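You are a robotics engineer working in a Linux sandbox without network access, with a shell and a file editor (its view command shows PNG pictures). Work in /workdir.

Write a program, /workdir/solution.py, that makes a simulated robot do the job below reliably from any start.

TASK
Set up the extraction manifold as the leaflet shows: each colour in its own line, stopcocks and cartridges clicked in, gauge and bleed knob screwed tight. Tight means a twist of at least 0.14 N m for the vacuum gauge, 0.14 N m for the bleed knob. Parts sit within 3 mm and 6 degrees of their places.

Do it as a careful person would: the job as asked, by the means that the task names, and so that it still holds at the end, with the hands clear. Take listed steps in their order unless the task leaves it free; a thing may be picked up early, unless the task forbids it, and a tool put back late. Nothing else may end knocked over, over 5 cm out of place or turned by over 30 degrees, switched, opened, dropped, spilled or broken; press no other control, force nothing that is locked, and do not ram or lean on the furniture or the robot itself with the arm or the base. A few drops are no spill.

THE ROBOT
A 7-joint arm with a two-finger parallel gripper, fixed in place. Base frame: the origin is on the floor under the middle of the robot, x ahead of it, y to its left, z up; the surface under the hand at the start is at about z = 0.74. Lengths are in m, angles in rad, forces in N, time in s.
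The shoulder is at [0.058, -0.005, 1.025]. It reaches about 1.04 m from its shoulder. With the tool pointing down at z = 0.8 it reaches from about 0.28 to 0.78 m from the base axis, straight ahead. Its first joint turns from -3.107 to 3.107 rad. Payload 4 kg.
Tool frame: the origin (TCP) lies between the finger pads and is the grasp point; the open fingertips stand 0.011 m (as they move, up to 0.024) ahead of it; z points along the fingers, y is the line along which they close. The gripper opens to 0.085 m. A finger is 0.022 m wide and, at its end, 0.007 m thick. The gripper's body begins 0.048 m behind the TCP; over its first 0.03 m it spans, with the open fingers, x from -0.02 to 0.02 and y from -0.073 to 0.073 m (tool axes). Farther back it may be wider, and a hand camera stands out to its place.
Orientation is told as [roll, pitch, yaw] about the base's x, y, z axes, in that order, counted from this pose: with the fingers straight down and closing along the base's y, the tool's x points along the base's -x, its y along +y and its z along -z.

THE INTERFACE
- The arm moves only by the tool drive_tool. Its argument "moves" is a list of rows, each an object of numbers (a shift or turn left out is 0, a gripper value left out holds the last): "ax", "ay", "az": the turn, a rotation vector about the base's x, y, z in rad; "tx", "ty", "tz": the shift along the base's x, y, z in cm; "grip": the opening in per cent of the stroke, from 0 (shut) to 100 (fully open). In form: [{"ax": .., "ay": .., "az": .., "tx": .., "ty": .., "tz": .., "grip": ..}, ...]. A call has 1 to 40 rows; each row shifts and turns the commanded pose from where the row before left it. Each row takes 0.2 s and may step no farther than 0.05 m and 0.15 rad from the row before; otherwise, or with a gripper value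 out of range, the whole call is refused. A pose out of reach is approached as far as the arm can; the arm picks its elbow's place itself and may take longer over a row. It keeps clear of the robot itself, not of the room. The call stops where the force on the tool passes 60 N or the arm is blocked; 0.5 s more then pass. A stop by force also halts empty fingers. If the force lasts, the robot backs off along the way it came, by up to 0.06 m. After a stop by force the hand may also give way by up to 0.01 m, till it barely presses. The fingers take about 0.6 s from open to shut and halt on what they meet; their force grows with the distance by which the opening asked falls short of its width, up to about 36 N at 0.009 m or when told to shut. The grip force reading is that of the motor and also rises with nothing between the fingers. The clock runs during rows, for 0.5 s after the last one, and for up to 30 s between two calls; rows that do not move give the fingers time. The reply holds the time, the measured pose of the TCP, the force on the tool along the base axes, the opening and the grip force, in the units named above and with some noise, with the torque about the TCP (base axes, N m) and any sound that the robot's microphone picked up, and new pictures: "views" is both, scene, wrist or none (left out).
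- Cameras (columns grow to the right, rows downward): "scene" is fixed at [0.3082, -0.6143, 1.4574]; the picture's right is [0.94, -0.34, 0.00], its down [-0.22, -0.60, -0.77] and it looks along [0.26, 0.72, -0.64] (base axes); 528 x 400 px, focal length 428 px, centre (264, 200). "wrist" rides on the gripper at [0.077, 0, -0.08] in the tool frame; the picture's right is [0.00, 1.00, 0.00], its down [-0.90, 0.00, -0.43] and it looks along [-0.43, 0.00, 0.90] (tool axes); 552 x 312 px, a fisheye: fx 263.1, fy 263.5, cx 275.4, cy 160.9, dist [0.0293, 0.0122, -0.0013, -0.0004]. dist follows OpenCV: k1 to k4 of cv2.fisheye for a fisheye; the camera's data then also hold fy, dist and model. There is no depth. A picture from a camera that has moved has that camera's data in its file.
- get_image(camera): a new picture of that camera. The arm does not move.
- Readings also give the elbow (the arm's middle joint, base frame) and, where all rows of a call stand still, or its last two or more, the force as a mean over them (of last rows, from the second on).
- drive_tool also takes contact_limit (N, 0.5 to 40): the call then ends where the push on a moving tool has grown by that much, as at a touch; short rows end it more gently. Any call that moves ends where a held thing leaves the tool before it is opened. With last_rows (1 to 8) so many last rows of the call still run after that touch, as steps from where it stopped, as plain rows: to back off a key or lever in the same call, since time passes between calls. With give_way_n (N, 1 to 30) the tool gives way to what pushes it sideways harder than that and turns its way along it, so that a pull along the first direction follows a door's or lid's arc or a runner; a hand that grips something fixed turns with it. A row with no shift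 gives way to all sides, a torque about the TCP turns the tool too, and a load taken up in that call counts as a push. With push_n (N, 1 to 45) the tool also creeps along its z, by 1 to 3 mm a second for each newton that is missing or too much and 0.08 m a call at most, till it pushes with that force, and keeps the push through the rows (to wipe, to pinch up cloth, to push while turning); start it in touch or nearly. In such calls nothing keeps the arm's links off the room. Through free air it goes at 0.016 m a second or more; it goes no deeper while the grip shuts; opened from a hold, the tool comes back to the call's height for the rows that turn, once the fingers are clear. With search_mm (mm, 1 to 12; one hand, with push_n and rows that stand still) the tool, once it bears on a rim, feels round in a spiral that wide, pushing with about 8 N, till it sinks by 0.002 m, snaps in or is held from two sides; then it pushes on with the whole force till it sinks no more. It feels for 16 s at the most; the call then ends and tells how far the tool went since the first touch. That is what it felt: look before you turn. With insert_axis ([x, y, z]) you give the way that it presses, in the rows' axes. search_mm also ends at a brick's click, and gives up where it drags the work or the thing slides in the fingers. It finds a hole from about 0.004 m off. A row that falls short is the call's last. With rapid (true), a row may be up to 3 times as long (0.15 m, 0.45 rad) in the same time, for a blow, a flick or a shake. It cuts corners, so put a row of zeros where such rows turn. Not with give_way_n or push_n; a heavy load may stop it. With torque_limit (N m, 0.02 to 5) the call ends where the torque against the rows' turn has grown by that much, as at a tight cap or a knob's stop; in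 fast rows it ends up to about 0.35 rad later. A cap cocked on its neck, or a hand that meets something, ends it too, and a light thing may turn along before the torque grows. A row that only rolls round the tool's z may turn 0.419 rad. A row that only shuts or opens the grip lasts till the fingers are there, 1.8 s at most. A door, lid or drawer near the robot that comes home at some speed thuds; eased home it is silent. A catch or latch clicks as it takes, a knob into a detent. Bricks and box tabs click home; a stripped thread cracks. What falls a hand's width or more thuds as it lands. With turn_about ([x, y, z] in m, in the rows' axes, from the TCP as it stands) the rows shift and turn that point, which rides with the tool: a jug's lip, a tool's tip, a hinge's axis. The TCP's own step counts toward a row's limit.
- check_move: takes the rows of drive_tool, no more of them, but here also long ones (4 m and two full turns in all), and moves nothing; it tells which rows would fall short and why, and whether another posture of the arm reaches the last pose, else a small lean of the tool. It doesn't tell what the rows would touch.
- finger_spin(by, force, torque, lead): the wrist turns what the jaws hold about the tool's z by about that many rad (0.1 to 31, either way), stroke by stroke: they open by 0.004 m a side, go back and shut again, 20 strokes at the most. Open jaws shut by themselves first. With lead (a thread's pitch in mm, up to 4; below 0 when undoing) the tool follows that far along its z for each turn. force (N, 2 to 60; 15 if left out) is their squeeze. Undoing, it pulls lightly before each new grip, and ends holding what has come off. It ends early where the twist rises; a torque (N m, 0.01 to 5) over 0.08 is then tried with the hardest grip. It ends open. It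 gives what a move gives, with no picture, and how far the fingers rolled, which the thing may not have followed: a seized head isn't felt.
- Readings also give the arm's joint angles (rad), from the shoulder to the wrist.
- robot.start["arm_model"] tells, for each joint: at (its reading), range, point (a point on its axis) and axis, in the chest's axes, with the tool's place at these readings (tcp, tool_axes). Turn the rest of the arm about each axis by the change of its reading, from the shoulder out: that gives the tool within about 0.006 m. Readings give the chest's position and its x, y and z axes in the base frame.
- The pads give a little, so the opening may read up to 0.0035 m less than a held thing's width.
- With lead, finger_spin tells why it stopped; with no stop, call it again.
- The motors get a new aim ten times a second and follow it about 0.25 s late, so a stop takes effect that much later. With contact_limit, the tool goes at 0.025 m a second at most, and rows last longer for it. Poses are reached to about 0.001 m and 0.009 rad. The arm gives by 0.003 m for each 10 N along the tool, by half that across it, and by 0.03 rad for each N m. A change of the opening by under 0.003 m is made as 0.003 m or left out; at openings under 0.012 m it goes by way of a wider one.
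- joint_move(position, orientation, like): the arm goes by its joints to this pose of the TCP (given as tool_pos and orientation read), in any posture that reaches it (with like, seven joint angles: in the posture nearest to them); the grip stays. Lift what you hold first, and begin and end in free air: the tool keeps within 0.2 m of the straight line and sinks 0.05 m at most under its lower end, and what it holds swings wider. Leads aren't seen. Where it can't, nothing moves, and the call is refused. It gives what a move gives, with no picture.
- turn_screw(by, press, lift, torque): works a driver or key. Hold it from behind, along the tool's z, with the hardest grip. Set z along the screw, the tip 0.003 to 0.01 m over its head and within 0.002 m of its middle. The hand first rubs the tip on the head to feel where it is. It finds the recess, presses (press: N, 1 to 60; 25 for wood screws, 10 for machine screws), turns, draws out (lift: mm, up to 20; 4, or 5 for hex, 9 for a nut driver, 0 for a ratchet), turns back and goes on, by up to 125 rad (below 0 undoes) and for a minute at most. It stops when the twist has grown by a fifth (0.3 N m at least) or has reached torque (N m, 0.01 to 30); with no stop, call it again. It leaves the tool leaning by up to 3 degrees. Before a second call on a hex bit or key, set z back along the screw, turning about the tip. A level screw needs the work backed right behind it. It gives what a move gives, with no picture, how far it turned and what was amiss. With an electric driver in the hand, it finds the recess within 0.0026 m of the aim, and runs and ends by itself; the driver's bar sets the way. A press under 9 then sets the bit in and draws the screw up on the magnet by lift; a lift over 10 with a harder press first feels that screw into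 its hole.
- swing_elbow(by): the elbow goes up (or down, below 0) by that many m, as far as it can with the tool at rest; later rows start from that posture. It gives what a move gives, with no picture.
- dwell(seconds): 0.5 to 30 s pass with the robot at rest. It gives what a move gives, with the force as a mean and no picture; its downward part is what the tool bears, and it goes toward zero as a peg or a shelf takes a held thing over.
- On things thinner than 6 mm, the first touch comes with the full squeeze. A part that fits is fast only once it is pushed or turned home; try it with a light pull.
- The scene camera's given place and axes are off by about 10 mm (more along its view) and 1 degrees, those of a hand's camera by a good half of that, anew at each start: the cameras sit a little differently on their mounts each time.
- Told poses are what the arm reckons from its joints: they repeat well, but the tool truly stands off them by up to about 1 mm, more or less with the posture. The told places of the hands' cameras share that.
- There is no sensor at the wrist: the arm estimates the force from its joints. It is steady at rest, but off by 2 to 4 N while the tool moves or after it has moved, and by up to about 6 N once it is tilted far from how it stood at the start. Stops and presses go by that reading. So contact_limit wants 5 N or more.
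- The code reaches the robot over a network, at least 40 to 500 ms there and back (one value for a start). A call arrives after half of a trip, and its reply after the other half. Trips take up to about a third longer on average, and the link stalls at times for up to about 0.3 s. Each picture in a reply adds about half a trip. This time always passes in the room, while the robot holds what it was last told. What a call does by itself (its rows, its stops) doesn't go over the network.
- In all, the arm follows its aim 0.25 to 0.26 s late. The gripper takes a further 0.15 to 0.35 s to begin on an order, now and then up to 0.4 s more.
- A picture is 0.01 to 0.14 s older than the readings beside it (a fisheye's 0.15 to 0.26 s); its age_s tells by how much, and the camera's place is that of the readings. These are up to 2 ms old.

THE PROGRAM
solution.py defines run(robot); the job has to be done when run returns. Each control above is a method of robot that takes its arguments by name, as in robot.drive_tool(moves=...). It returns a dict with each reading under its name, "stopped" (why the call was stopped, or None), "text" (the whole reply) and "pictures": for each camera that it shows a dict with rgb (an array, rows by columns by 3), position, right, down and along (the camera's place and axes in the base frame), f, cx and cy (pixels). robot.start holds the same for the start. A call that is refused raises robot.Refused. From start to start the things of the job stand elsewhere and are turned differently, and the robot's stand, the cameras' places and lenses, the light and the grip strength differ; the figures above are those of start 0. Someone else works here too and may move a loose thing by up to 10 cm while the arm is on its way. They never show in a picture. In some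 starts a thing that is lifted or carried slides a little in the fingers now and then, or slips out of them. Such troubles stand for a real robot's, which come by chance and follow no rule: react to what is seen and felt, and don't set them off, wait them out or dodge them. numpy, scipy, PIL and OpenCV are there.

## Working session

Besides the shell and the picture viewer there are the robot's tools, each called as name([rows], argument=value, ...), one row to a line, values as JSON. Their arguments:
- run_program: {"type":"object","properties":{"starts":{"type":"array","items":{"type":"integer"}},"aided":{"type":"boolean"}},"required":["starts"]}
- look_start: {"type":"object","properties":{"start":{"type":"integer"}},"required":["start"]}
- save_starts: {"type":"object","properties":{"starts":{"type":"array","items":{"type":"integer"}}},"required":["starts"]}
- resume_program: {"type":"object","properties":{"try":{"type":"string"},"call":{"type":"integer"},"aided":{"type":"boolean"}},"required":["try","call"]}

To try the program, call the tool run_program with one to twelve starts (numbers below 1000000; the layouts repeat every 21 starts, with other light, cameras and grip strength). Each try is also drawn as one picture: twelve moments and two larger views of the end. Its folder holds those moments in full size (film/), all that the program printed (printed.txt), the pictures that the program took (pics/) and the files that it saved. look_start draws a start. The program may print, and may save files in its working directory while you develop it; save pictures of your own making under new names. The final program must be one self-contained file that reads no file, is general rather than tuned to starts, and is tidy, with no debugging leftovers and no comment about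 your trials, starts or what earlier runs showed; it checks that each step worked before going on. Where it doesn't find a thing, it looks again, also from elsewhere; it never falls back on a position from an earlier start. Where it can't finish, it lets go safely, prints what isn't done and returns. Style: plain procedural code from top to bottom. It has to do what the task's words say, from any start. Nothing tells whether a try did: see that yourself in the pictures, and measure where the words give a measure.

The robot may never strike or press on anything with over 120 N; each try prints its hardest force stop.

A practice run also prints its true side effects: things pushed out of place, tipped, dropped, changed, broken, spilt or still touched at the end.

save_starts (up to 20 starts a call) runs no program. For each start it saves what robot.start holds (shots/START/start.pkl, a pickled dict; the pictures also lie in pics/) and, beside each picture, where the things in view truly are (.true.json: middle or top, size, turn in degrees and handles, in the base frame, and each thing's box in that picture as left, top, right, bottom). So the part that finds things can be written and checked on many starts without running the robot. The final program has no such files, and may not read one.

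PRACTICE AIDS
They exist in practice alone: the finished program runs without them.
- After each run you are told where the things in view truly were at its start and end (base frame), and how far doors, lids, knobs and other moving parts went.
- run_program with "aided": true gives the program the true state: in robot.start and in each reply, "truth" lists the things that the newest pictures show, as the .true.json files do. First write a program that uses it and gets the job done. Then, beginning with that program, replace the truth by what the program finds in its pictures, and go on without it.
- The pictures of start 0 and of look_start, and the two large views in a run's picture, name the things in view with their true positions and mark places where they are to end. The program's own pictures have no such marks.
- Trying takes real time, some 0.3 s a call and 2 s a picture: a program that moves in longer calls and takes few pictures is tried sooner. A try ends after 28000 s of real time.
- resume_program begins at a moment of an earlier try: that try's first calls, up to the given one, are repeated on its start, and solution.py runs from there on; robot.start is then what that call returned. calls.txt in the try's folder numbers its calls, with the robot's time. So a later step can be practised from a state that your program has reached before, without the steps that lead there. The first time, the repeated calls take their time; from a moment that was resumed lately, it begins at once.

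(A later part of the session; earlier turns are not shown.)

```bash
cd /workdir && cat src/f_job.py | sed -n 360,680p
```

```text
        let_go()
        if not (pressed or sits(name)):
            state["fallen"].add(name)
            raise Stuck("it doesn't click in")
    state["held"], state["things"][name] = None, seat
    return True


def handle_contrast(picture, name, turns):
    """For each turn of a stopcock in its port: how much its lever's place stands out from what lies behind."""
    shape, home, eye = shape_of(*name), seat_of(name), picture["pose"][:3, 3]
    error = as_shown(("lid",), picture, home[:3, 3])[0] @ inverse(state["things"]["lid",])
    point, ticks = middle_of("stopcock", error @ home), np.arange(-0.021, 0.021, 0.00035)
    grid = point + np.stack(np.meshgrid(ticks, ticks), -1) @ np.linalg.svd([point - eye])[2][1:]
    layers, pixels, grid = picture["layers"], project(picture, grid).astype(np.float32), grid.reshape(-1, 3)
    ink = cv2.remap(3 * layers[TINTED] - layers[DARK], pixels, None, cv2.INTER_LINEAR).ravel()
    scene = placed(joined([placed(picked(shape, BODY), home)] + others(name)), error)
    behind, depth = cast(in_front(scene, eye, grid), eye, grid)
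    for piece in np.unique(behind):
        ink[behind == piece] -= np.median(ink[behind == piece]) + 0.2
    sights = (cast(placed(picked(shape, HANDLE), error @ home @ pose(yaw=turn)), eye, grid) for turn in turns)
    return np.array([ink[(piece == 1) & (reach < depth)].sum() for piece, reach in sights])


def handle_turn(name):
    """How far the handle of a stopcock in its port is turned from the front.

    It shows best from behind it on either side, against the white lid; so the looks are repeated
    if it is found far from where it was expected.
    """
    things, point = state["things"], middle_of("stopcock", seat_of(name))
    for _ in range(3):
        expected = yaw_of(things[name])
        behind = expected - np.pi / 2 - np.arctan2(point[1], point[0])
        pictures, turn = [look_at(point, 0.15, behind + side, -0.1) for side in (1.1, -1.1)], 0
        recheck(("lid",), pictures[1], point)
        for turns in (np.arange(-np.pi, np.pi, 0.1), np.arange(-0.15, 0.151, 0.015)):
            turn += turns[sum(handle_contrast(picture, name, turn + turns) for picture in pictures).argmax()]
        things[name] = seat_of(name) @ pose(yaw=turn)
        trace_fit("handle", name, things[name], 1, pictures, seat_of(name))  #DBG
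        if abs(wrap(yaw_of(things[name]) - expected)) < 0.35:
            break
    return wrap(turn)


def click_stopcock(name):
    """Turns a stopcock that stands loose in its port till its handle faces the front, and clicks it in.

    It is held by two of its hub's eight flats, as it would roll in any other grip.
    """
    part, shape = PARTS["stopcock"], obstacles(name)

    def above(yaw):
        return seat_of(name) @ pose(z=part.level, yaw=yaw) @ DOWN @ pose(z=-fingertip(part.width))

    def sweep(yaw):
        return posture(above(yaw))[6] - posture(above(yaw + turn))[6]

    for attempt in range(6):
        turn = handle_turn(name)
        _, flat = best_of([(ease(above(yaw)) + ease(above(yaw + turn)) - 0.2 * abs(sweep(yaw)), yaw) for yaw in FLATS],
                          lambda yaw: crowding(above(yaw + turn), part.width + 0.011, shape))
        if flat is None:
            raise Stuck("there is no room to turn it")
        jaws(part.width + 0.011)
        travel(raised(above(flat + turn), 0.025))
        arrived(move(above(flat + turn), step=0.005, contact_limit=8), above(flat + turn), 0.003)
        jaws(0)
        state.update(held=name, hold=inverse(state["tool"]) @ state["things"][name])
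        move(*[above(flat + turn + share * sweep(flat)) for share in (0.25, 0.5, 0.75) if abs(turn) > 0.5], above(flat))
        if abs(turn) < 0.06 + 0.02 * attempt and clicks():
            state["held"], state["things"][name] = None, raised(seat_of(name), -0.001)
            return
        let_go()
    raise Stuck("it doesn't click in")


def screw_tight(name):
    """Screws the held part down till the twist is well over what is asked. Takes it off again if that fails."""
    state["held"], rolled, thread = None, 0, (PARTS[name[0]].height - 0.0805) / 0.00125 * 2 * np.pi
    while rolled < 2 * thread:
        reply = call("finger_spin", by=12, force=20, torque=0.2, lead=1.25)
        trace_reply("spin", reply)  #DBG
        rolled += max(abs(reply["fingers rolled"]), 1)
        if "rose to the torque" in (reply["stopped"] or ""):
            if rolled > 0.6 * thread:
                state["things"][name] = raised(seat_of(name), 0.0805 - PARTS[name[0]].height)
                return
            break
    for _ in range(4):
        call("finger_spin", by=-15, force=20, lead=-1.25)
        trace_reply("undo", DBG["reply"])  #DBG
        if state["gap"] < PARTS[name[0]].width + 0.003:
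            state["held"] = name
            state["on"].pop(name)
            put_down(state["origin"])
            break
    raise Stuck("its thread doesn't take")


def sits(name):
    """Whether a look shows a loose part in its place. What it shows is kept."""
    point = middle_of(name[0], seat_of(name))
    for yaw in (np.pi, 2.0, -2.0):
        picture = look_at(point, 0.17 if name[0] in HEIGHT else 0.23, yaw, 0.1)
        recheck((PARTS[name[0]].host,), picture, point)
        home = seat_of(name)
        spreads = (0.001, 0.001, 0.001, 0.003, 0.003, 0.02)
        T, met = fit(shape_of(*name), home, [picture], spreads, pose(*point), others(name))
        trace_fit("sits", name, T, share_of(met), [picture], home)  #DBG
        if share_of(met) > SEEN and apart(T, home) < 0.003:
            state["things"][name] = raised(T, home[2, 3] - T[2, 3])
            return True
    return False


def install(name):
    """Brings a part to its place and makes it fast; starts over where that goes wrong.

    A click or the twist tells that a part is fast. The others get a look.
    """
    kind, reason = name[0], "there is no hold from which to set it in"
    for attempt in range(9):
        try:
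            if attempt and choose_grip(name) is None:
                make_room(name)
            if kind not in HEIGHT:
                locate((PARTS[kind].host,))
            if take(name):
                put_down(spare_place(name, []))
                continue
            set_in(name)
            if kind == "stopcock":
                let_go()
                click_stopcock(name)
            if kind in STUDS:
                screw_tight(name)
            let_go()
            if kind in ("stopcock", "cartridge", *STUDS) or sits(name):
                return
            state["fallen"].add(name)
            raise Stuck("it doesn't sit in its place")
        except Stuck as trouble:
            reason = trouble
            trace("TROUBLE", name, trouble)  #DBG
            unload()
            if kind not in STUDS:
                state["on"].pop(name, None)
    raise Stuck(f"{called(name)}: {reason}")


# ---------------------------------------------------------------- bringing the chamber within reach

def beyond_reach(T):
    """How far the studs or ports of a chamber at T lie beyond where the hand works upright."""
    studs, ports = (np.hypot(*apply(T, points).T[:2]).max() for points in
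                    ([(x, y, 0) for x, y in STUDS.values()], [(x, 0, 0) for x in LINES]))
    return max(studs - 0.745, ports - 0.72)


def workable(T, ignored, margin):
    """Whether a chamber at T, once built up, would leave the hand room at its studs and at the parts near it."""
    name, things = ("chamber",), state["things"]
    shape = grown(obstacles(name, *ignored), margin)
    if any(crowding(T @ pose(x, y, 0.115, yaw) @ DOWN, 0.06, shape) > 0.3
           for x, y in STUDS.values() for yaw in TURNS[::3]):
        return False

    def trouble(part, shape):
        ways = [(-way.drawback, way) for way in grips(part[0], things[part]) if ease(way.tool, 0.06) > -np.inf]
        return -best_of(ways, lambda way: max(tightness(way, shape) - 0.5, 0))[0]

    for part in [part for part in STEPS if part not in ignored]:
        top = {"stopcock": 0.16, "cartridge": 0.22, "cup": 0.255}.get(part[0], 0.12)
        added = [box(-.112, .112, -.048, .048, .101, .12, PLAIN), box(-.087, .087, -.015, .015, .11, top, PLAIN),
                 box(.14, .18, -.05, .052, .08, .11, PLAIN)]
        built = placed(joined([shape_of(*name), solids(added)]), T)
        if distances(built, things[part][None, :3, 3], 0.13)[0] < 0.12:
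            shape = obstacles(name, part, *STEPS[:STEPS.index(part)], *ignored)
            if not margin: trace("   trouble", part, trouble(part, joined([shape, grown(built, margin)])), trouble(part, shape))  #DBG
            if trouble(part, joined([shape, grown(built, margin)])) > max(trouble(part, shape) + 0.4, 0.9):
                return False
    return True


def footprint():
    """Points just over the table under all of the chamber, in its frame."""
    return outside_of(("chamber",))[::3] * [1, 1, 0, 0] + [0, 0, 0.01, 0]


def slide_path(ignored):
    """The shortest way over the table to a place where the chamber is easy to work on; None if there is none."""
    name = ("chamber",)
    start, shape, body, foot = state["things"][name], obstacles(name, *ignored), outside_of(name)[::3], footprint()
    standing = picked(shape, shape[0][:, 2, 3] > TABLE)
    least = min(clearance(body, start, standing) - 0.002, 0.008)

    def place(cell):
        return pose(0.02 * cell[0], 0.02 * cell[1]) @ start @ pose(yaw=0.12 * cell[2])

    queue, seen = [(0, [(0, 0, 0)])], set()
    while queue:
        cost, cells = heapq.heappop(queue)
        if cells[-1] in seen or max(map(abs, cells[-1])) > 14:
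            continue
        seen.add(cells[-1])
        T = place(cells[-1])
        room = clearance(body, T, standing) if beyond_reach(T) < beyond_reach(start) + 0.03 else -1
        if room < least:
            continue
        if beyond_reach(T) < -0.015 and clearance(foot, T, standing) > 0.015 and workable(T, ignored, 0.006):
            return [place(cell) for cell in cells]
        for step in itertools.product((-1, 0, 1), repeat=3):
            cell = tuple(a + b for a, b in zip(cells[-1], step))
            if cell not in seen:
                heapq.heappush(queue, (cost + np.linalg.norm(step) * (1 + 0.02 / max(room, 0.004)), cells + [cell]))
    return None


def make_way(path):
    """Puts aside the loose part that is most in the chamber's way."""
    swept = np.concatenate([apply(T, footprint()[:, :3]) for T in path[1:] or path])
    name, _ = nearest(movable_parts(), swept)
    trace("make way", name, len(path), path[-1][:2, 3], yaw_of(path[-1]))  #DBG
    put_aside(name, [placed(solids([box(-0.125, 0.19, -0.065, 0.08, 0, 0.11, PLAIN)]), T) for T in path])


def wall_grip(path):
    """The hold on one of the chamber's long walls that can follow the path farthest, and that much of the path."""
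    shape, options = obstacles(("chamber",)), []
    for x, side, yaw, lean in itertools.product((0.02, -0.02, -0.05), (-1, 1), (0, np.pi), (0, 0.2, 0.4)):
        hold = pose(x, side * 0.0405, 0.082, yaw, lean) @ DOWN @ pose(z=-fingertip(0.008))
        way = list(itertools.takewhile(
            lambda T: ease(T @ hold, 0.05) > -np.inf and crowding(T @ hold, 0.028, shape) < 1, path))
        if len(way) > 1:
            options.append((len(way) / 3 + min(ease(T @ hold, 0.05) for T in way) + 5 * x, hold, way))
    if not options:
        raise Stuck("there is no room to take hold of it")
    return max(options, key=lambda option: option[0])[1:]


def slide(hold, path):
    """Slides the empty chamber along the path, with the hand bearing some of its weight."""
    name = ("chamber",)
    trace("slide", len(path), path[0][:2, 3], yaw_of(path[0]), path[-1][:2, 3], yaw_of(path[-1]), hold[:3, 3])  #DBG
    jaws(0.028)
    travel(raised(path[0] @ hold, 0.045))
    if share_of(recheck(name, photograph(), path[0][:3, 3])) < 0.2:
        raise Stuck("it isn't where it was")
    arrived(move(path[0] @ hold, step=0.005, contact_limit=8), path[0] @ hold, 0.003)
    jaws(0)
    if 0.005 < state["gap"] < 0.012:
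        move(*[raised(T @ hold, 0.005) for T in path], path[-1] @ hold, step=0.005, contact_limit=25)
        trace_reply("slid", DBG["reply"])  #DBG
        moved = state["tool"] @ inverse(hold)
        state["things"][name] = pose(*moved[:2, 3], TABLE, yaw_of(moved))
    let_go()


def bring_chamber():
    """Slides the chamber to a better place if it stands too far out or shuts a part in.

    Parts near it that need a second hold are put aside now, while it can still make way for them.
    """
    name, things, reason = ("chamber",), state["things"], "it doesn't come within reach"
    for _ in range(12):
        try:
            locate(name)
            if beyond_reach(things[name]) < 0 and workable(things[name], [], 0):
                near = [part for part in movable_parts() if from_chamber(things[part]) < 0.1]
                awkward = [part for part in near if choose_grip(part)[2]]
                if not awkward:
                    return
                trace("make room early", awkward)  #DBG
                put_aside(awkward[0], [])
                continue
            path = slide_path([])
            if path is not None:
                slide(*wall_grip(path))
                continue
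            path = slide_path(movable_parts())
            if path is None:
                break
            make_way(path)
        except Stuck as trouble:
            reason = trouble
            trace("TROUBLE", name, trouble)  #DBG
            unload()
    if beyond_reach(things[name]) > 0.03:
        raise Stuck(f"chamber: {reason}")


# ---------------------------------------------------------------- the job

def run(robot):
    state.update(robot=robot, things={}, on={}, fallen=set(), missed=collections.Counter(), held=None, mount=np.eye(4),
                 room=[box(0.2, 1.2, -1, 1, 0.6, TABLE - 0.008, PLAIN)])
    note(robot.start)
    steps = list(STEPS)
    try:
        survey()
        trace_step([("chamber",)])  #DBG
        bring_chamber()
        while steps:
            trace_step(steps)  #DBG
            install(steps[0])
            steps.pop(0)
        steps = [("cup", line) for line in range(4) if not sits(("cup", line))]
        while steps:
            state["on"].pop(steps[0])
            install(steps[0])
            steps.pop(0)
        print("The manifold is set up.")
    except (Stuck, robot.Refused) as trouble:
        print(f"Stopped at: {trouble}. Not done: {', '.join(map(called, steps))}.")
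        unload()
    move(*ascent(state["tool"], max(state["tool"][2, 3] + 0.03, 1.15)))
```

```bash
cd /workdir && python3 vf.py 042_start1017 69 72 75 111 114 67:1 size=400 cols=3; python3 lg.py 042_start1017 300 530 | cut -c1-160 | grep -v confirm | head -80
```

```text
301 recheck #122 tube3 0.16 d 0.1,-0.1,-0.0 r 0.0,0.0,-0.0 T:-0.3,-0.1,-0.6
301 TROUBLE ('tube', 3) it looks different from each side
313 seek #124 tube3 0.19 d -0.3,0.9,-0.0 r 0.4,-0.1,-0.0 at 0.686 0.413 0.743 -74 T:-0.7,0.5,-0.6
330 REFUSED [0.36 0.13 1.03] [ 0.61 -0.17 -0.03  2.15  0.35  0.83 -0.84] [ 0.37 -0.1   1.03] [-0.52 -0.22  0.    2.19 -0.3   0.8   0.69]
342 seek #126 tube3 0.35 d 1.2,1.6,-0.4 r 1.6,-0.1,-0.0 at 0.687 0.414 0.743 -74 T:0.4,1.0,-1.0
346 seek #128 tube3 0.35 d 0.0,1.5,-0.3 r 1.0,-0.0,0.0 at 0.687 0.416 0.743 -74 T:0.4,1.9,-1.3
350 grip ('tube', 3) (38, False)
353 recheck #131 tube3 0.16 d -0.2,0.0,0.1 r -0.0,0.0,0.0 T:-0.2,-0.2,-1.4
357 grip ('tube', 3) (38, False)
360 recheck #134 tube3 0.15 d 0.1,-0.0,-0.0 r -0.0,-0.0,0.0 T:0.8,-0.1,-1.4
370 seek #136 tube3 0.18 d -0.2,0.3,0.1 r 0.1,-0.1,-0.0 at 0.689 0.412 0.743 -74 T:0.5,0.2,-1.3
374 grip ('tube', 3) (38, False)
377 recheck #139 tube3 0.16 d 0.2,-0.4,0.0 r 0.0,0.0,0.0 T:0.8,-0.2,-1.3
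381 grip ('tube', 3) (38, False)
384 recheck #142 tube3 0.17 d -0.1,0.0,0.0 r -0.0,0.0,0.0 T:0.4,-0.1,-1.5
384 TROUBLE ('tube', 3) it looks different from each side
396 seek #144 tube3 0.18 d -0.1,0.5,0.1 r -0.0,-0.1,0.0 at 0.688 0.412 0.743 -74 T:0.2,0.4,-1.4
413 REFUSED [0.36 0.13 1.03] [ 0.61 -0.17 -0.03  2.15  0.35  0.83 -0.84] [ 0.37 -0.1   1.03] [-0.52 -0.22  0.    2.19 -0.3   0.8   0.69]
425 seek #146 tube3 0.31 d 0.6,2.3,-0.3 r 1.8,0.3,-0.0 at 0.689 0.415 0.742 -74 T:1.0,1.5,-1.7
429 seek #148 tube3 0.32 d -0.2,1.7,-0.3 r 1.1,0.2,-0.0 at 0.688 0.416 0.742 -74 T:0.9,2.4,-2.0
433 grip ('tube', 3) (38, False)
436 recheck #151 tube3 0.17 d -0.1,-0.2,0.1 r 0.0,-0.0,0.0 T:-0.2,0.1,-1.8
446 seek #153 tube3 0.16 d -0.2,0.6,0.0 r -0.1,-0.1,0.0 at 0.687 0.413 0.742 -74 T:-0.4,1.0,-1.8
463 REFUSED [0.37 0.13 1.03] [ 0.62 -0.17 -0.02  2.15  0.35  0.82 -0.84] [ 0.37 -0.1   1.03] [-0.52 -0.22  0.    2.19 -0.3   0.8   0.69]
475 seek #155 tube3 0.30 d 0.3,1.5,-0.1 r 1.2,0.5,0.0 at 0.687 0.415 0.742 -74 T:0.3,1.6,-1.9
480 seek #157 tube3 0.32 d 0.3,1.8,-0.1 r 0.9,-0.2,-0.0 at 0.688 0.417 0.742 -74 T:0.5,2.8,-2.1
484 seek #159 tube3 0.27 d -249.5,-200.1,24.6 r 76.8,-64.4,-86.1 at 0.438 0.216 0.767 173 lying T:none
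503 REFUSED [0.37 0.13 1.03] [ 0.62 -0.17 -0.02  2.15  0.36  0.83 -0.85] [ 0.37 -0.1   1.03] [-0.52 -0.22  0.    2.19 -0.3   0.8   0.69]
515 seek #161 tube3 0.30 d -0.6,24.1,-0.0 r -0.0,0.1,20.5 at 0.437 0.240 0.766 -165 lying T:none
520 seek #163 tube3 0.25 d 0.9,-8.8,-0.0 r -0.0,0.0,-6.8 at 0.438 0.232 0.766 -172 lying T:none
524 TROUBLE ('tube', 3) the tube of the blue line can't be foundTraceback (most recent call last):
  File "/workdir/vf.py", line 18, in <module>
    n,k=(list(map(int,a.split(':')))+[0])[:2]; f=D['fits'][n]; p=pics_of(D,n)[k]
                                                                 ~~~~~~~~~~~~^^^
IndexError: list index out of range
```

```bash
cd /workdir && cat vf.py; python3 vf.py 042_start1017 69 72 75 111 114 67 size=400 cols=3
```

```text
# vf.py RUN(_startS) fit numbers...   (n:k = k-th picture; options size=, margin=, cols=)
from dev import *
use('c_search','d_motion')
def load(run):
    d=glob.glob(f'/workdir/runs/{run}*' if '_' not in str(run) else f'/workdir/runs/{run}')[0]
    D=pickle.load(open(d+'/debug.pkl','rb')); D['files']=[f for f in sorted(glob.glob(d+'/pics/*wrist.png'),key=lambda f:int(f.split('/')[-1].split('_')[0]))]; return D
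def pics_of(D,n):
    out=[]
    for i,gap,P_,tool in D['fits'][n]['pics']:
        p=pic(D['files'][i],gap); p['pose']=P_; p['tool']=tool; p['fingers']=placed(fingers(gap),tool); p['gap']=gap; out.append(p)
    return out
def blockers_of(f): return [placed(shape_of(*k),T) for k,T in f['things'].items() if k!=f['name']] or []
if __name__=='__main__':
    o=dict(size=320,margin=14,cols=4); o.update({a.split('=')[0]:int(a.split('=')[1]) for a in sys.argv if '=' in a})
    D=load(sys.argv[1]); ims=[]
    for a in sys.argv[2:]:
        if '=' in a: continue
        n,k=(list(map(int,a.split(':')))+[0])[:2]; f=D['fits'][n]; p=pics_of(D,n)[k]
        ims.append(overlay(p,[placed(shape_of(*f['name']),f['T'])],o['size'],o['margin'],blockers_of(f),'%s %s %s %.2f'%(a,f['tag'],f['name'],f['share'])))
    tile(ims,min(o['cols'],len(ims)))
```

```bash
cd /workdir && cat src/a_shapes.py
```

```text
"""Sets up the extraction manifold as its leaflet shows.

Every thing is described by a few cylinders and boxes. The same description serves to find
it in the hand camera's pictures (by fitting its edges) and to keep the hand clear of it.
Poses are 4 x 4 matrices; a part's origin is the middle of its foot, its z points up.
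"""
import collections
import functools
import heapq
import itertools

import cv2
import numpy as np
from numpy.linalg import inv as inverse
from scipy.spatial.transform import Rotation

TABLE = 0.74
UP = np.array([0.0, 0.0, 1.0])

# What a surface looks like. Where two meet, the earlier one tells what edge to look for.
RED, YELLOW, GREEN, BLUE, BRASS, TINTED, DARK, BRIGHT, PALE, PLAIN, GLASS = range(11)
COLOURS = ("red", "yellow", "green", "blue")
HUES = ((0, 24), (46, 24), (130, 55), (220, 40), (42, 30))  # middle and half width, degrees
LINES = (-0.072, -0.032, 0.032, 0.072)              # along the chamber, in the colours' order
STUDS = {"bleed knob": (0.1603, -0.036), "gauge": (0.1603, 0.032)}
SLOTS = (-0.069, -0.023, 0.023, 0.069)              # along the rack and the holder
ROWS = {"tube": 0.024, "cartridge": -0.024}         # across the rack
HEIGHT = {"tube": 0.080, "cartridge": 0.070, "stopcock": 0.035, "cup": 0.048, "gauge": 0.028, "bleed knob": 0.025}

# How wide a part is where it is held, how far over its foot the fingertips stand, what it goes into,
# how far over that thing's foot it comes to rest by its own weight, and how deep it has entered by then.
Part = collections.namedtuple("Part", "width level host height depth")
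PARTS = {"carrier": Part(0.018, 0.066, "chamber", 0.011, 0.097),
         "tube": Part(0.0158, 0.064, "carrier", 0.006, 0.037),
         "lid": Part(0.022, 0.023, "chamber", 0.101, 0.007),
         "bleed knob": Part(0.0266, 0.012, "chamber", 0.0897, 0.001),
         "gauge": Part(0.0392, 0.013, "chamber", 0.085, 0.0055),
         "stopcock": Part(0.0117, 0.0265, "lid", 0.022, 0.005),
         "cartridge": Part(0.0158, 0.051, "lid", 0.048, 0.008),
         "cup": Part(0.0281, 0.028, "lid", 0.104, 0.014)}

# A thing's name is its kind and, if it has one, its line. These are the leaflet's steps.
STEPS = ([("carrier",)] + [("tube", line) for line in range(4)] + [("lid",), ("bleed knob",), ("gauge",)]
         + [(kind, line) for kind in ("stopcock", "cartridge", "cup") for line in range(4)])


class Stuck(Exception):
    """A step that can't be done."""


# ---------------------------------------------------------------- poses

def pose(x=0.0, y=0.0, z=0.0, yaw=0.0, pitch=0.0):
    """A shift, then a turn about z, then a turn about the new y."""
    c, s, cp, sp = np.cos(yaw), np.sin(yaw), np.cos(pitch), np.sin(pitch)
    return np.array([[c * cp, -s, c * sp, x], [s * cp, c, s * sp, y], [-sp, 0, cp, z], [0, 0, 0, 1.0]])


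def screw(step):
    """The pose of a shift (step[:3]) and a rotation vector (step[3:])."""
    T = pose(*step[:3])
    T[:3, :3] = cv2.Rodrigues(np.array(step[3:], float))[0]
    return T


def unscrew(T):
    return np.r_[T[:3, 3], Rotation.from_matrix(T[:3, :3]).as_rotvec()]


def apply(T, points):
    return np.asarray(points) @ T[:3, :3].T + T[:3, 3]


def raised(T, height):
    return pose(z=height) @ T


def yaw_of(T):
    """The turn about the vertical, told by the y axis, which leaning leaves level."""
    return np.arctan2(-T[0, 1], T[1, 1])


def wrap(angle):
    return (angle + np.pi) % (2 * np.pi) - np.pi


def apart(A, B):
    return np.linalg.norm(A[:3, 3] - B[:3, 3])


# ---------------------------------------------------------------- shapes

def cylinder(radius, z0, z1, look, x=0.0, y=0.0, frame=np.eye(4)):
    """A piece is its frame, its half sizes, whether it is round, and its look."""
    return frame @ pose(x, y, (z0 + z1) / 2), np.array([radius, radius, (z1 - z0) / 2]), True, look


def disc(radius, z, look, x=0.0, y=0.0):
    return cylinder(radius, z - 0.0001, z + 0.0001, look, x, y)


def box(x0, x1, y0, y1, z0, z1, look, frame=np.eye(4)):
    low, high = np.array([x0, y0, z0]), np.array([x1, y1, z1])
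    return frame @ pose(*(low + high) / 2), abs(high - low) / 2, False, look


def solids(pieces):
    """A shape: the pieces as one array for each of their four entries."""
    return tuple(np.array(column) for column in zip(*pieces))


def placed(shape, T):
    return (T @ shape[0],) + shape[1:]


def grown(shape, margin):
    return (shape[0], shape[1] + margin) + shape[2:]


def joined(shapes):
    return tuple(np.concatenate(column) for column in zip(*shapes))


def picked(shape, which):
    return tuple(column[which] for column in shape)


@functools.lru_cache(None)
def shape_of(kind, colour=None):
    """A thing's pieces in its own frame."""
    lines = list(enumerate(LINES))
    along_x, along_y = pose(pitch=np.pi / 2), pose(yaw=np.pi / 2, pitch=np.pi / 2)
    if kind == "chamber":
        pieces = [box(-.108, .108, s * .0365, s * .0445, 0, .108, GLASS) for s in (-1, 1)]
        pieces += [box(s * .100, s * .108, -.0445, .0445, 0, .108, GLASS) for s in (-1, 1)]
        pieces += [disc(.007, .0005, DARK, s * .0952, t * .0321) for s in (-1, 1) for t in (-1, 1)]
        pieces += [box(x - .014, x + .014, -.0447, -.0446, .0158, .0273, c) for c, x in lines]
        pieces += [box(-.09, .09, -.0445, -.044, .013, .030, PLAIN)]
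        pieces += [cylinder(.004, .0805, .0905, BRASS, *xy) for xy in STUDS.values()]
        pieces += [box(.150, .171, -.0495, .045, .0626, .0805, BRASS),
                   cylinder(.005, .108, .150, BRASS, frame=pose(z=.0715) @ along_x),
                   cylinder(.004, .045, .069, BRASS, frame=pose(.1603, 0, .0715) @ along_y),
                   cylinder(.005, 0, .0626, BRASS, .1603, 0)]
    elif kind == "carrier":
        pieces = [box(-.0985, .0985, -.0345, .0345, 0, .006, PLAIN),
                  box(-.0985, .0985, -.018, .018, .006, .0422, PLAIN),
                  cylinder(.006, .0422, .068, PLAIN), cylinder(.009, .068, .086, PLAIN)]
        pieces += [disc(.0157, .0424, c, x) for c, x in lines] + [disc(.0103, .0425, PLAIN, x) for x in LINES]
    elif kind == "lid":
        pieces = [box(-.098, .098, -.0345, .0345, 0, .007, PLAIN), box(-.112, .112, -.048, .048, .007, .0181, PLAIN),
                  box(-.1115, .1115, -.0478, .0478, .0181, .0183, BRIGHT),
                  cylinder(.007, .0184, .025, DARK), cylinder(.011, .025, .040, DARK)]
        for c, x in lines:
            pieces += [disc(.0143, .0184, c, x), cylinder(.0062, .0185, .027, PALE, x), disc(.0022, .027, DARK, x)]
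    elif kind == "tube":
        pieces = [cylinder(.0075, 0, .0525, PLAIN), cylinder(.008, .0525, .0783, colour),
                  cylinder(.0082, .0783, .080, BRIGHT), disc(.0066, .080, PLAIN)]
    elif kind == "cartridge":
        pieces = [cylinder(.002, 0, .008, PALE), cylinder(.0068, .008, .0325, PALE),
                  cylinder(.0082, .0325, .062, colour), cylinder(.0081, .062, .0697, PALE),
                  cylinder(.0081, .0697, .070, BRIGHT), disc(.0058, .070, PLAIN)]
    elif kind == "stopcock":
        pieces = [cylinder(.002, 0, .008, PALE), cylinder(.0068, .008, .0248, colour),
                  cylinder(.006, .0248, .035, PALE), cylinder(.003, -.0115, 0, PALE, frame=pose(z=.0165) @ along_y),
                  box(-.002, .002, -.014, -.0115, .0095, .0235, colour), disc(.0022, .035, PLAIN)]
    elif kind == "cup":
        pieces = [cylinder(.005, 0, .014, PALE), cylinder(.010, .014, .020, PALE), cylinder(.0144, .020, .0474, PALE),
                  disc(.0147, .0475, BRIGHT), disc(.0126, .0476, PLAIN)]
    elif kind == "gauge":
        pieces = [cylinder(.010, 0, .0125, PLAIN), cylinder(.0195, .0123, .025, DARK),
                  cylinder(.0199, .025, .0279, PALE), disc(.0182, .028, BRIGHT), disc(.0019, .0283, DARK)]
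    elif kind == "bleed knob":
        pieces = [cylinder(.010, 0, .0135, BRASS), cylinder(.0135, .0135, .0253, BRASS)]
    elif kind == "holder":
        pieces = [box(-.089, .089, -.044, .044, 0, .0179, PLAIN)]
        pieces += [disc(r, .018, DARK, x, y) for x in SLOTS for y, r in ((-.024, .003), (.024, .0066))]
    elif kind == "rack":
        pieces = [box(-.089, .089, -.044, .044, 0, .034, PLAIN)]
    elif kind == "full rack":
        pieces = [box(-.089, .089, -.044, .044, 0, .034, PLAIN)]
        for x in SLOTS:
            pieces += [cylinder(.008, .0565, .0825, TINTED, x, ROWS["tube"]),
                       disc(.0078, .0826, PLAIN, x, ROWS["tube"]),
                       cylinder(.008, .036, .0665, TINTED, x, ROWS["cartridge"]),
                       cylinder(.0079, .0665, .074, BRIGHT, x, ROWS["cartridge"])]
    elif kind == "leaflet":
        sheet = pose(z=.003, pitch=0.52)
        pieces = [box(0, .001, -.2115, .2115, 0, .297, BRIGHT, sheet), box(.002, .16, -.21, .21, 0, .002, PLAIN)]
        pieces += [cylinder(.0085, -.0002, 0, c, frame=sheet @ pose(0, -.081 - .586 * x, .0425) @ along_x)
                   for c, x in lines]
    else:   # the neighbour's apparatus: two bottles in a tray, beside white cases
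        pieces = [box(-.035, .032, -.097, .036, 0, .019, BLUE), box(-.166, -.054, -.11, .02, 0, .0495, PLAIN),
                  box(-.166, -.054, -.11, .02, .0495, .05, BRIGHT), box(-.166, .122, -.4, -.115, 0, .055, PLAIN)]
        for colour, y in ((RED, 0), (BLUE, -.0615)):
            pieces += [cylinder(.028, .019, .122, PLAIN, 0, y), cylinder(.0135, .124, .141, colour, 0, y)]
    return solids(pieces)


def surface(frame, half, is_round, spacing):
    """Points all over a piece."""
    ticks = [np.linspace(-h, h, int(np.ceil(2 * h / spacing)) + 1) for h in half]
    points = np.stack(np.meshgrid(*ticks), -1).reshape(-1, 3)
    points = points[(abs(points) > half - 1e-9).any(1)]
    if is_round:
        points[:, :2] *= (abs(points[:, :2]).max(1) / (np.hypot(*points[:, :2].T) + 1e-12))[:, None]
    return apply(frame, points)


def distances(shape, points, most=0.04):
    """How far each point lies outside the shape, up to most."""
    frames, halves, rounds, _ = shape
    centres, extents = frames[:, :3, 3], np.einsum("pij,pj->pi", abs(frames[:, :3, :3]), halves) + most
    near = np.flatnonzero(((centres + extents > points.min(0)) & (centres - extents < points.max(0))).all(1))
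    point, piece = np.nonzero((abs(points[:, None] - centres[near]) < extents[near]).all(2))
    piece = near[piece]
    local = np.einsum("ni,nij->nj", points[point] - centres[piece], frames[piece, :3, :3])
    out, radial = abs(local) - halves[piece], np.hypot(local[:, 0], local[:, 1]) - halves[piece, 0]
    out[rounds[piece], 0], out[rounds[piece], 1] = radial[rounds[piece]], -1
    least = np.full(len(points), most)
    np.minimum.at(least, point, np.linalg.norm(np.maximum(out, 0), axis=1) + np.minimum(out.max(1), 0))
    return least


def cast(shape, eye, targets):
    """The piece that each ray from the eye meets first (-1: none), and where (1: at the target)."""
    frames, halves, rounds, _ = shape
    start = np.einsum("pi,pij->pj", eye - frames[:, :3, 3], frames[:, :3, :3])
    way = ((targets - eye) @ frames[:, :3, :3]) + 1e-12
    start, halves = start[:, None], halves[:, None]
    one, other = (-halves - start) / way, (halves - start) / way
    enter, leave = np.minimum(one, other).max(2), np.maximum(one, other).min(2)
    a, b = (way[..., :2] ** 2).sum(2), (way * start)[..., :2].sum(2)
    square = b * b - a * ((start[..., :2] ** 2).sum(2) - halves[..., 0] ** 2)
    root = np.sqrt(np.maximum(square, 0))
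    enter[rounds] = np.maximum(enter, (-b - root) / a)[rounds]
    leave[rounds] = np.where(square > 0, np.minimum(leave, (root - b) / a), -1)[rounds]
    enter[(enter > leave) | (enter < 0)] = np.inf
    depth = enter.min(0)
    return np.where(np.isfinite(depth), enter.argmin(0), -1), depth


def outlines(shape, eye):
    """Points along the pieces' edges as the eye sees them, with tangents and their piece.

    Glass has none, nor has a print that is seen edge on.
    """
    found = []
    for i, (frame, half, is_round, look) in enumerate(zip(*shape)):
        local_eye = apply(inverse(frame), eye)
        if look == GLASS or half.min() < 0.0003 and abs(local_eye[half.argmin()]) < 0.25 * np.linalg.norm(local_eye):
            continue
        spacing = 0.012 * np.linalg.norm(local_eye)
        levels = (half[2],) if half[2] < 0.0005 else (half[2], -half[2])
        strokes = []
        if is_round:
            count = int(np.clip(6.3 * half[0] / spacing, 8, 32))
            turn = np.arange(count) * 2 * np.pi / count
            c, s, zero = np.cos(turn), np.sin(turn), np.zeros(count)
            for z in levels:
                found.append((apply(frame, np.c_[half[0] * c, half[0] * s, zero + z]),
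                              np.c_[-s, c, zero] @ frame[:3, :3].T, np.full(count, i)))
            spread = np.arccos(half[0] / max(half[0], np.hypot(*local_eye[:2])))
            for side in np.arctan2(local_eye[1], local_eye[0]) + np.array([-spread, spread]):
                strokes.append(((half[0] * np.cos(side), half[0] * np.sin(side), 0), 2))
        else:
            for s in (-1, 1):
                strokes += [((0, s * half[1], z), 0) for z in levels] + [((s * half[0], 0, z), 1) for z in levels]
                strokes += [((s * half[0], t * half[1], 0), 2) for t in (-1, 1)]
        for middle, axis in strokes:
            count = int(min(2 * half[axis] / spacing, 14))
            if count:
                steps = ((np.arange(count) + 0.5) / count * 2 - 1)[:, None] * half[axis] * np.eye(3)[axis]
                found.append((apply(frame, middle + steps), np.tile(frame[:3, axis], (count, 1)), np.full(count, i)))
    return joined(found)


def edges(shape, eye):
    """The edges that show: points, a step across each, and the look that the step leaves."""
    points, tangents, owner = outlines(shape, eye)
    across = np.cross(tangents, points - eye)
    across *= 0.0003 / (np.linalg.norm(across, axis=1)[:, None] + 1e-12)
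    opaque = np.flatnonzero(shape[3] != GLASS)
    piece, depth = cast(picked(shape, opaque), eye, np.r_[points - across, points + across])
    piece, depth = np.where(piece < 0, -1, opaque[piece]).reshape(2, -1), depth.reshape(2, -1)
    looks = np.where(piece < 0, PLAIN, shape[3][piece])
    own = piece == owner
    shows = (own[0] != own[1]) & (np.where(own[0], depth[1], depth[0]) > 0.985) & (looks[0] != looks[1])
    across[looks[1] < looks[0]] *= -1
    return points[shows], across[shows], looks.min(0)[shows]


# ---------------------------------------------------------------- the hand

OPEN = 0.0853
CAMERA = np.array([0.077, 0.0, -0.08])
SIGHT = np.array([-0.432, 0.0, 0.902])


def fingertip(gap):
    """How far the fingertips stand ahead of the TCP."""
    return np.sqrt(0.0575 ** 2 - (0.037 - (OPEN - gap) / 2) ** 2) - 0.033


def fingers(gap):
    """The fingers in the tool's frame."""
    tip, pieces = fingertip(gap), []
    for width, thickness, front, back in ((.011, .008, 0, .018), (.011, .013, .018, .041), (.0175, .033, .041, .060),
                                          (.020, .033, .060, .080), (.014, .052, .060, .080)):
        outer = min(gap / 2 + thickness, 0.075)
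        pieces += [box(-width, width, side * gap / 2, side * outer, tip - back, tip - front, PLAIN) for side in (-1, 1)]
    return solids(pieces)


@functools.lru_cache(None)
def hand(gap):
    """Fingers, palm, camera and wrist in the tool's frame, as points with a margin each (x, y, z, margin)."""
    pieces = [(piece, 0.007 if i < 4 else 0.011) for i, piece in enumerate(zip(*fingers(gap)))]
    span = 0.063 + 0.11 * gap
    pieces += [(box(-.014, .014, -span, span, -.1, -.05, PLAIN), 0.012),
               (box(-.02, .02, -.045, .045, -.1, -.05, PLAIN), 0.014),
               (box(.03, .10, -.04, .04, -.14, -.065, PLAIN), 0.016),
               (cylinder(.045, -.36, -.09, PLAIN), 0.024)]
    return np.concatenate([np.insert(surface(*piece[:3], spacing), 3, max(spacing - 0.009, 0) / 2, axis=1)
                           for piece, spacing in pieces])
```

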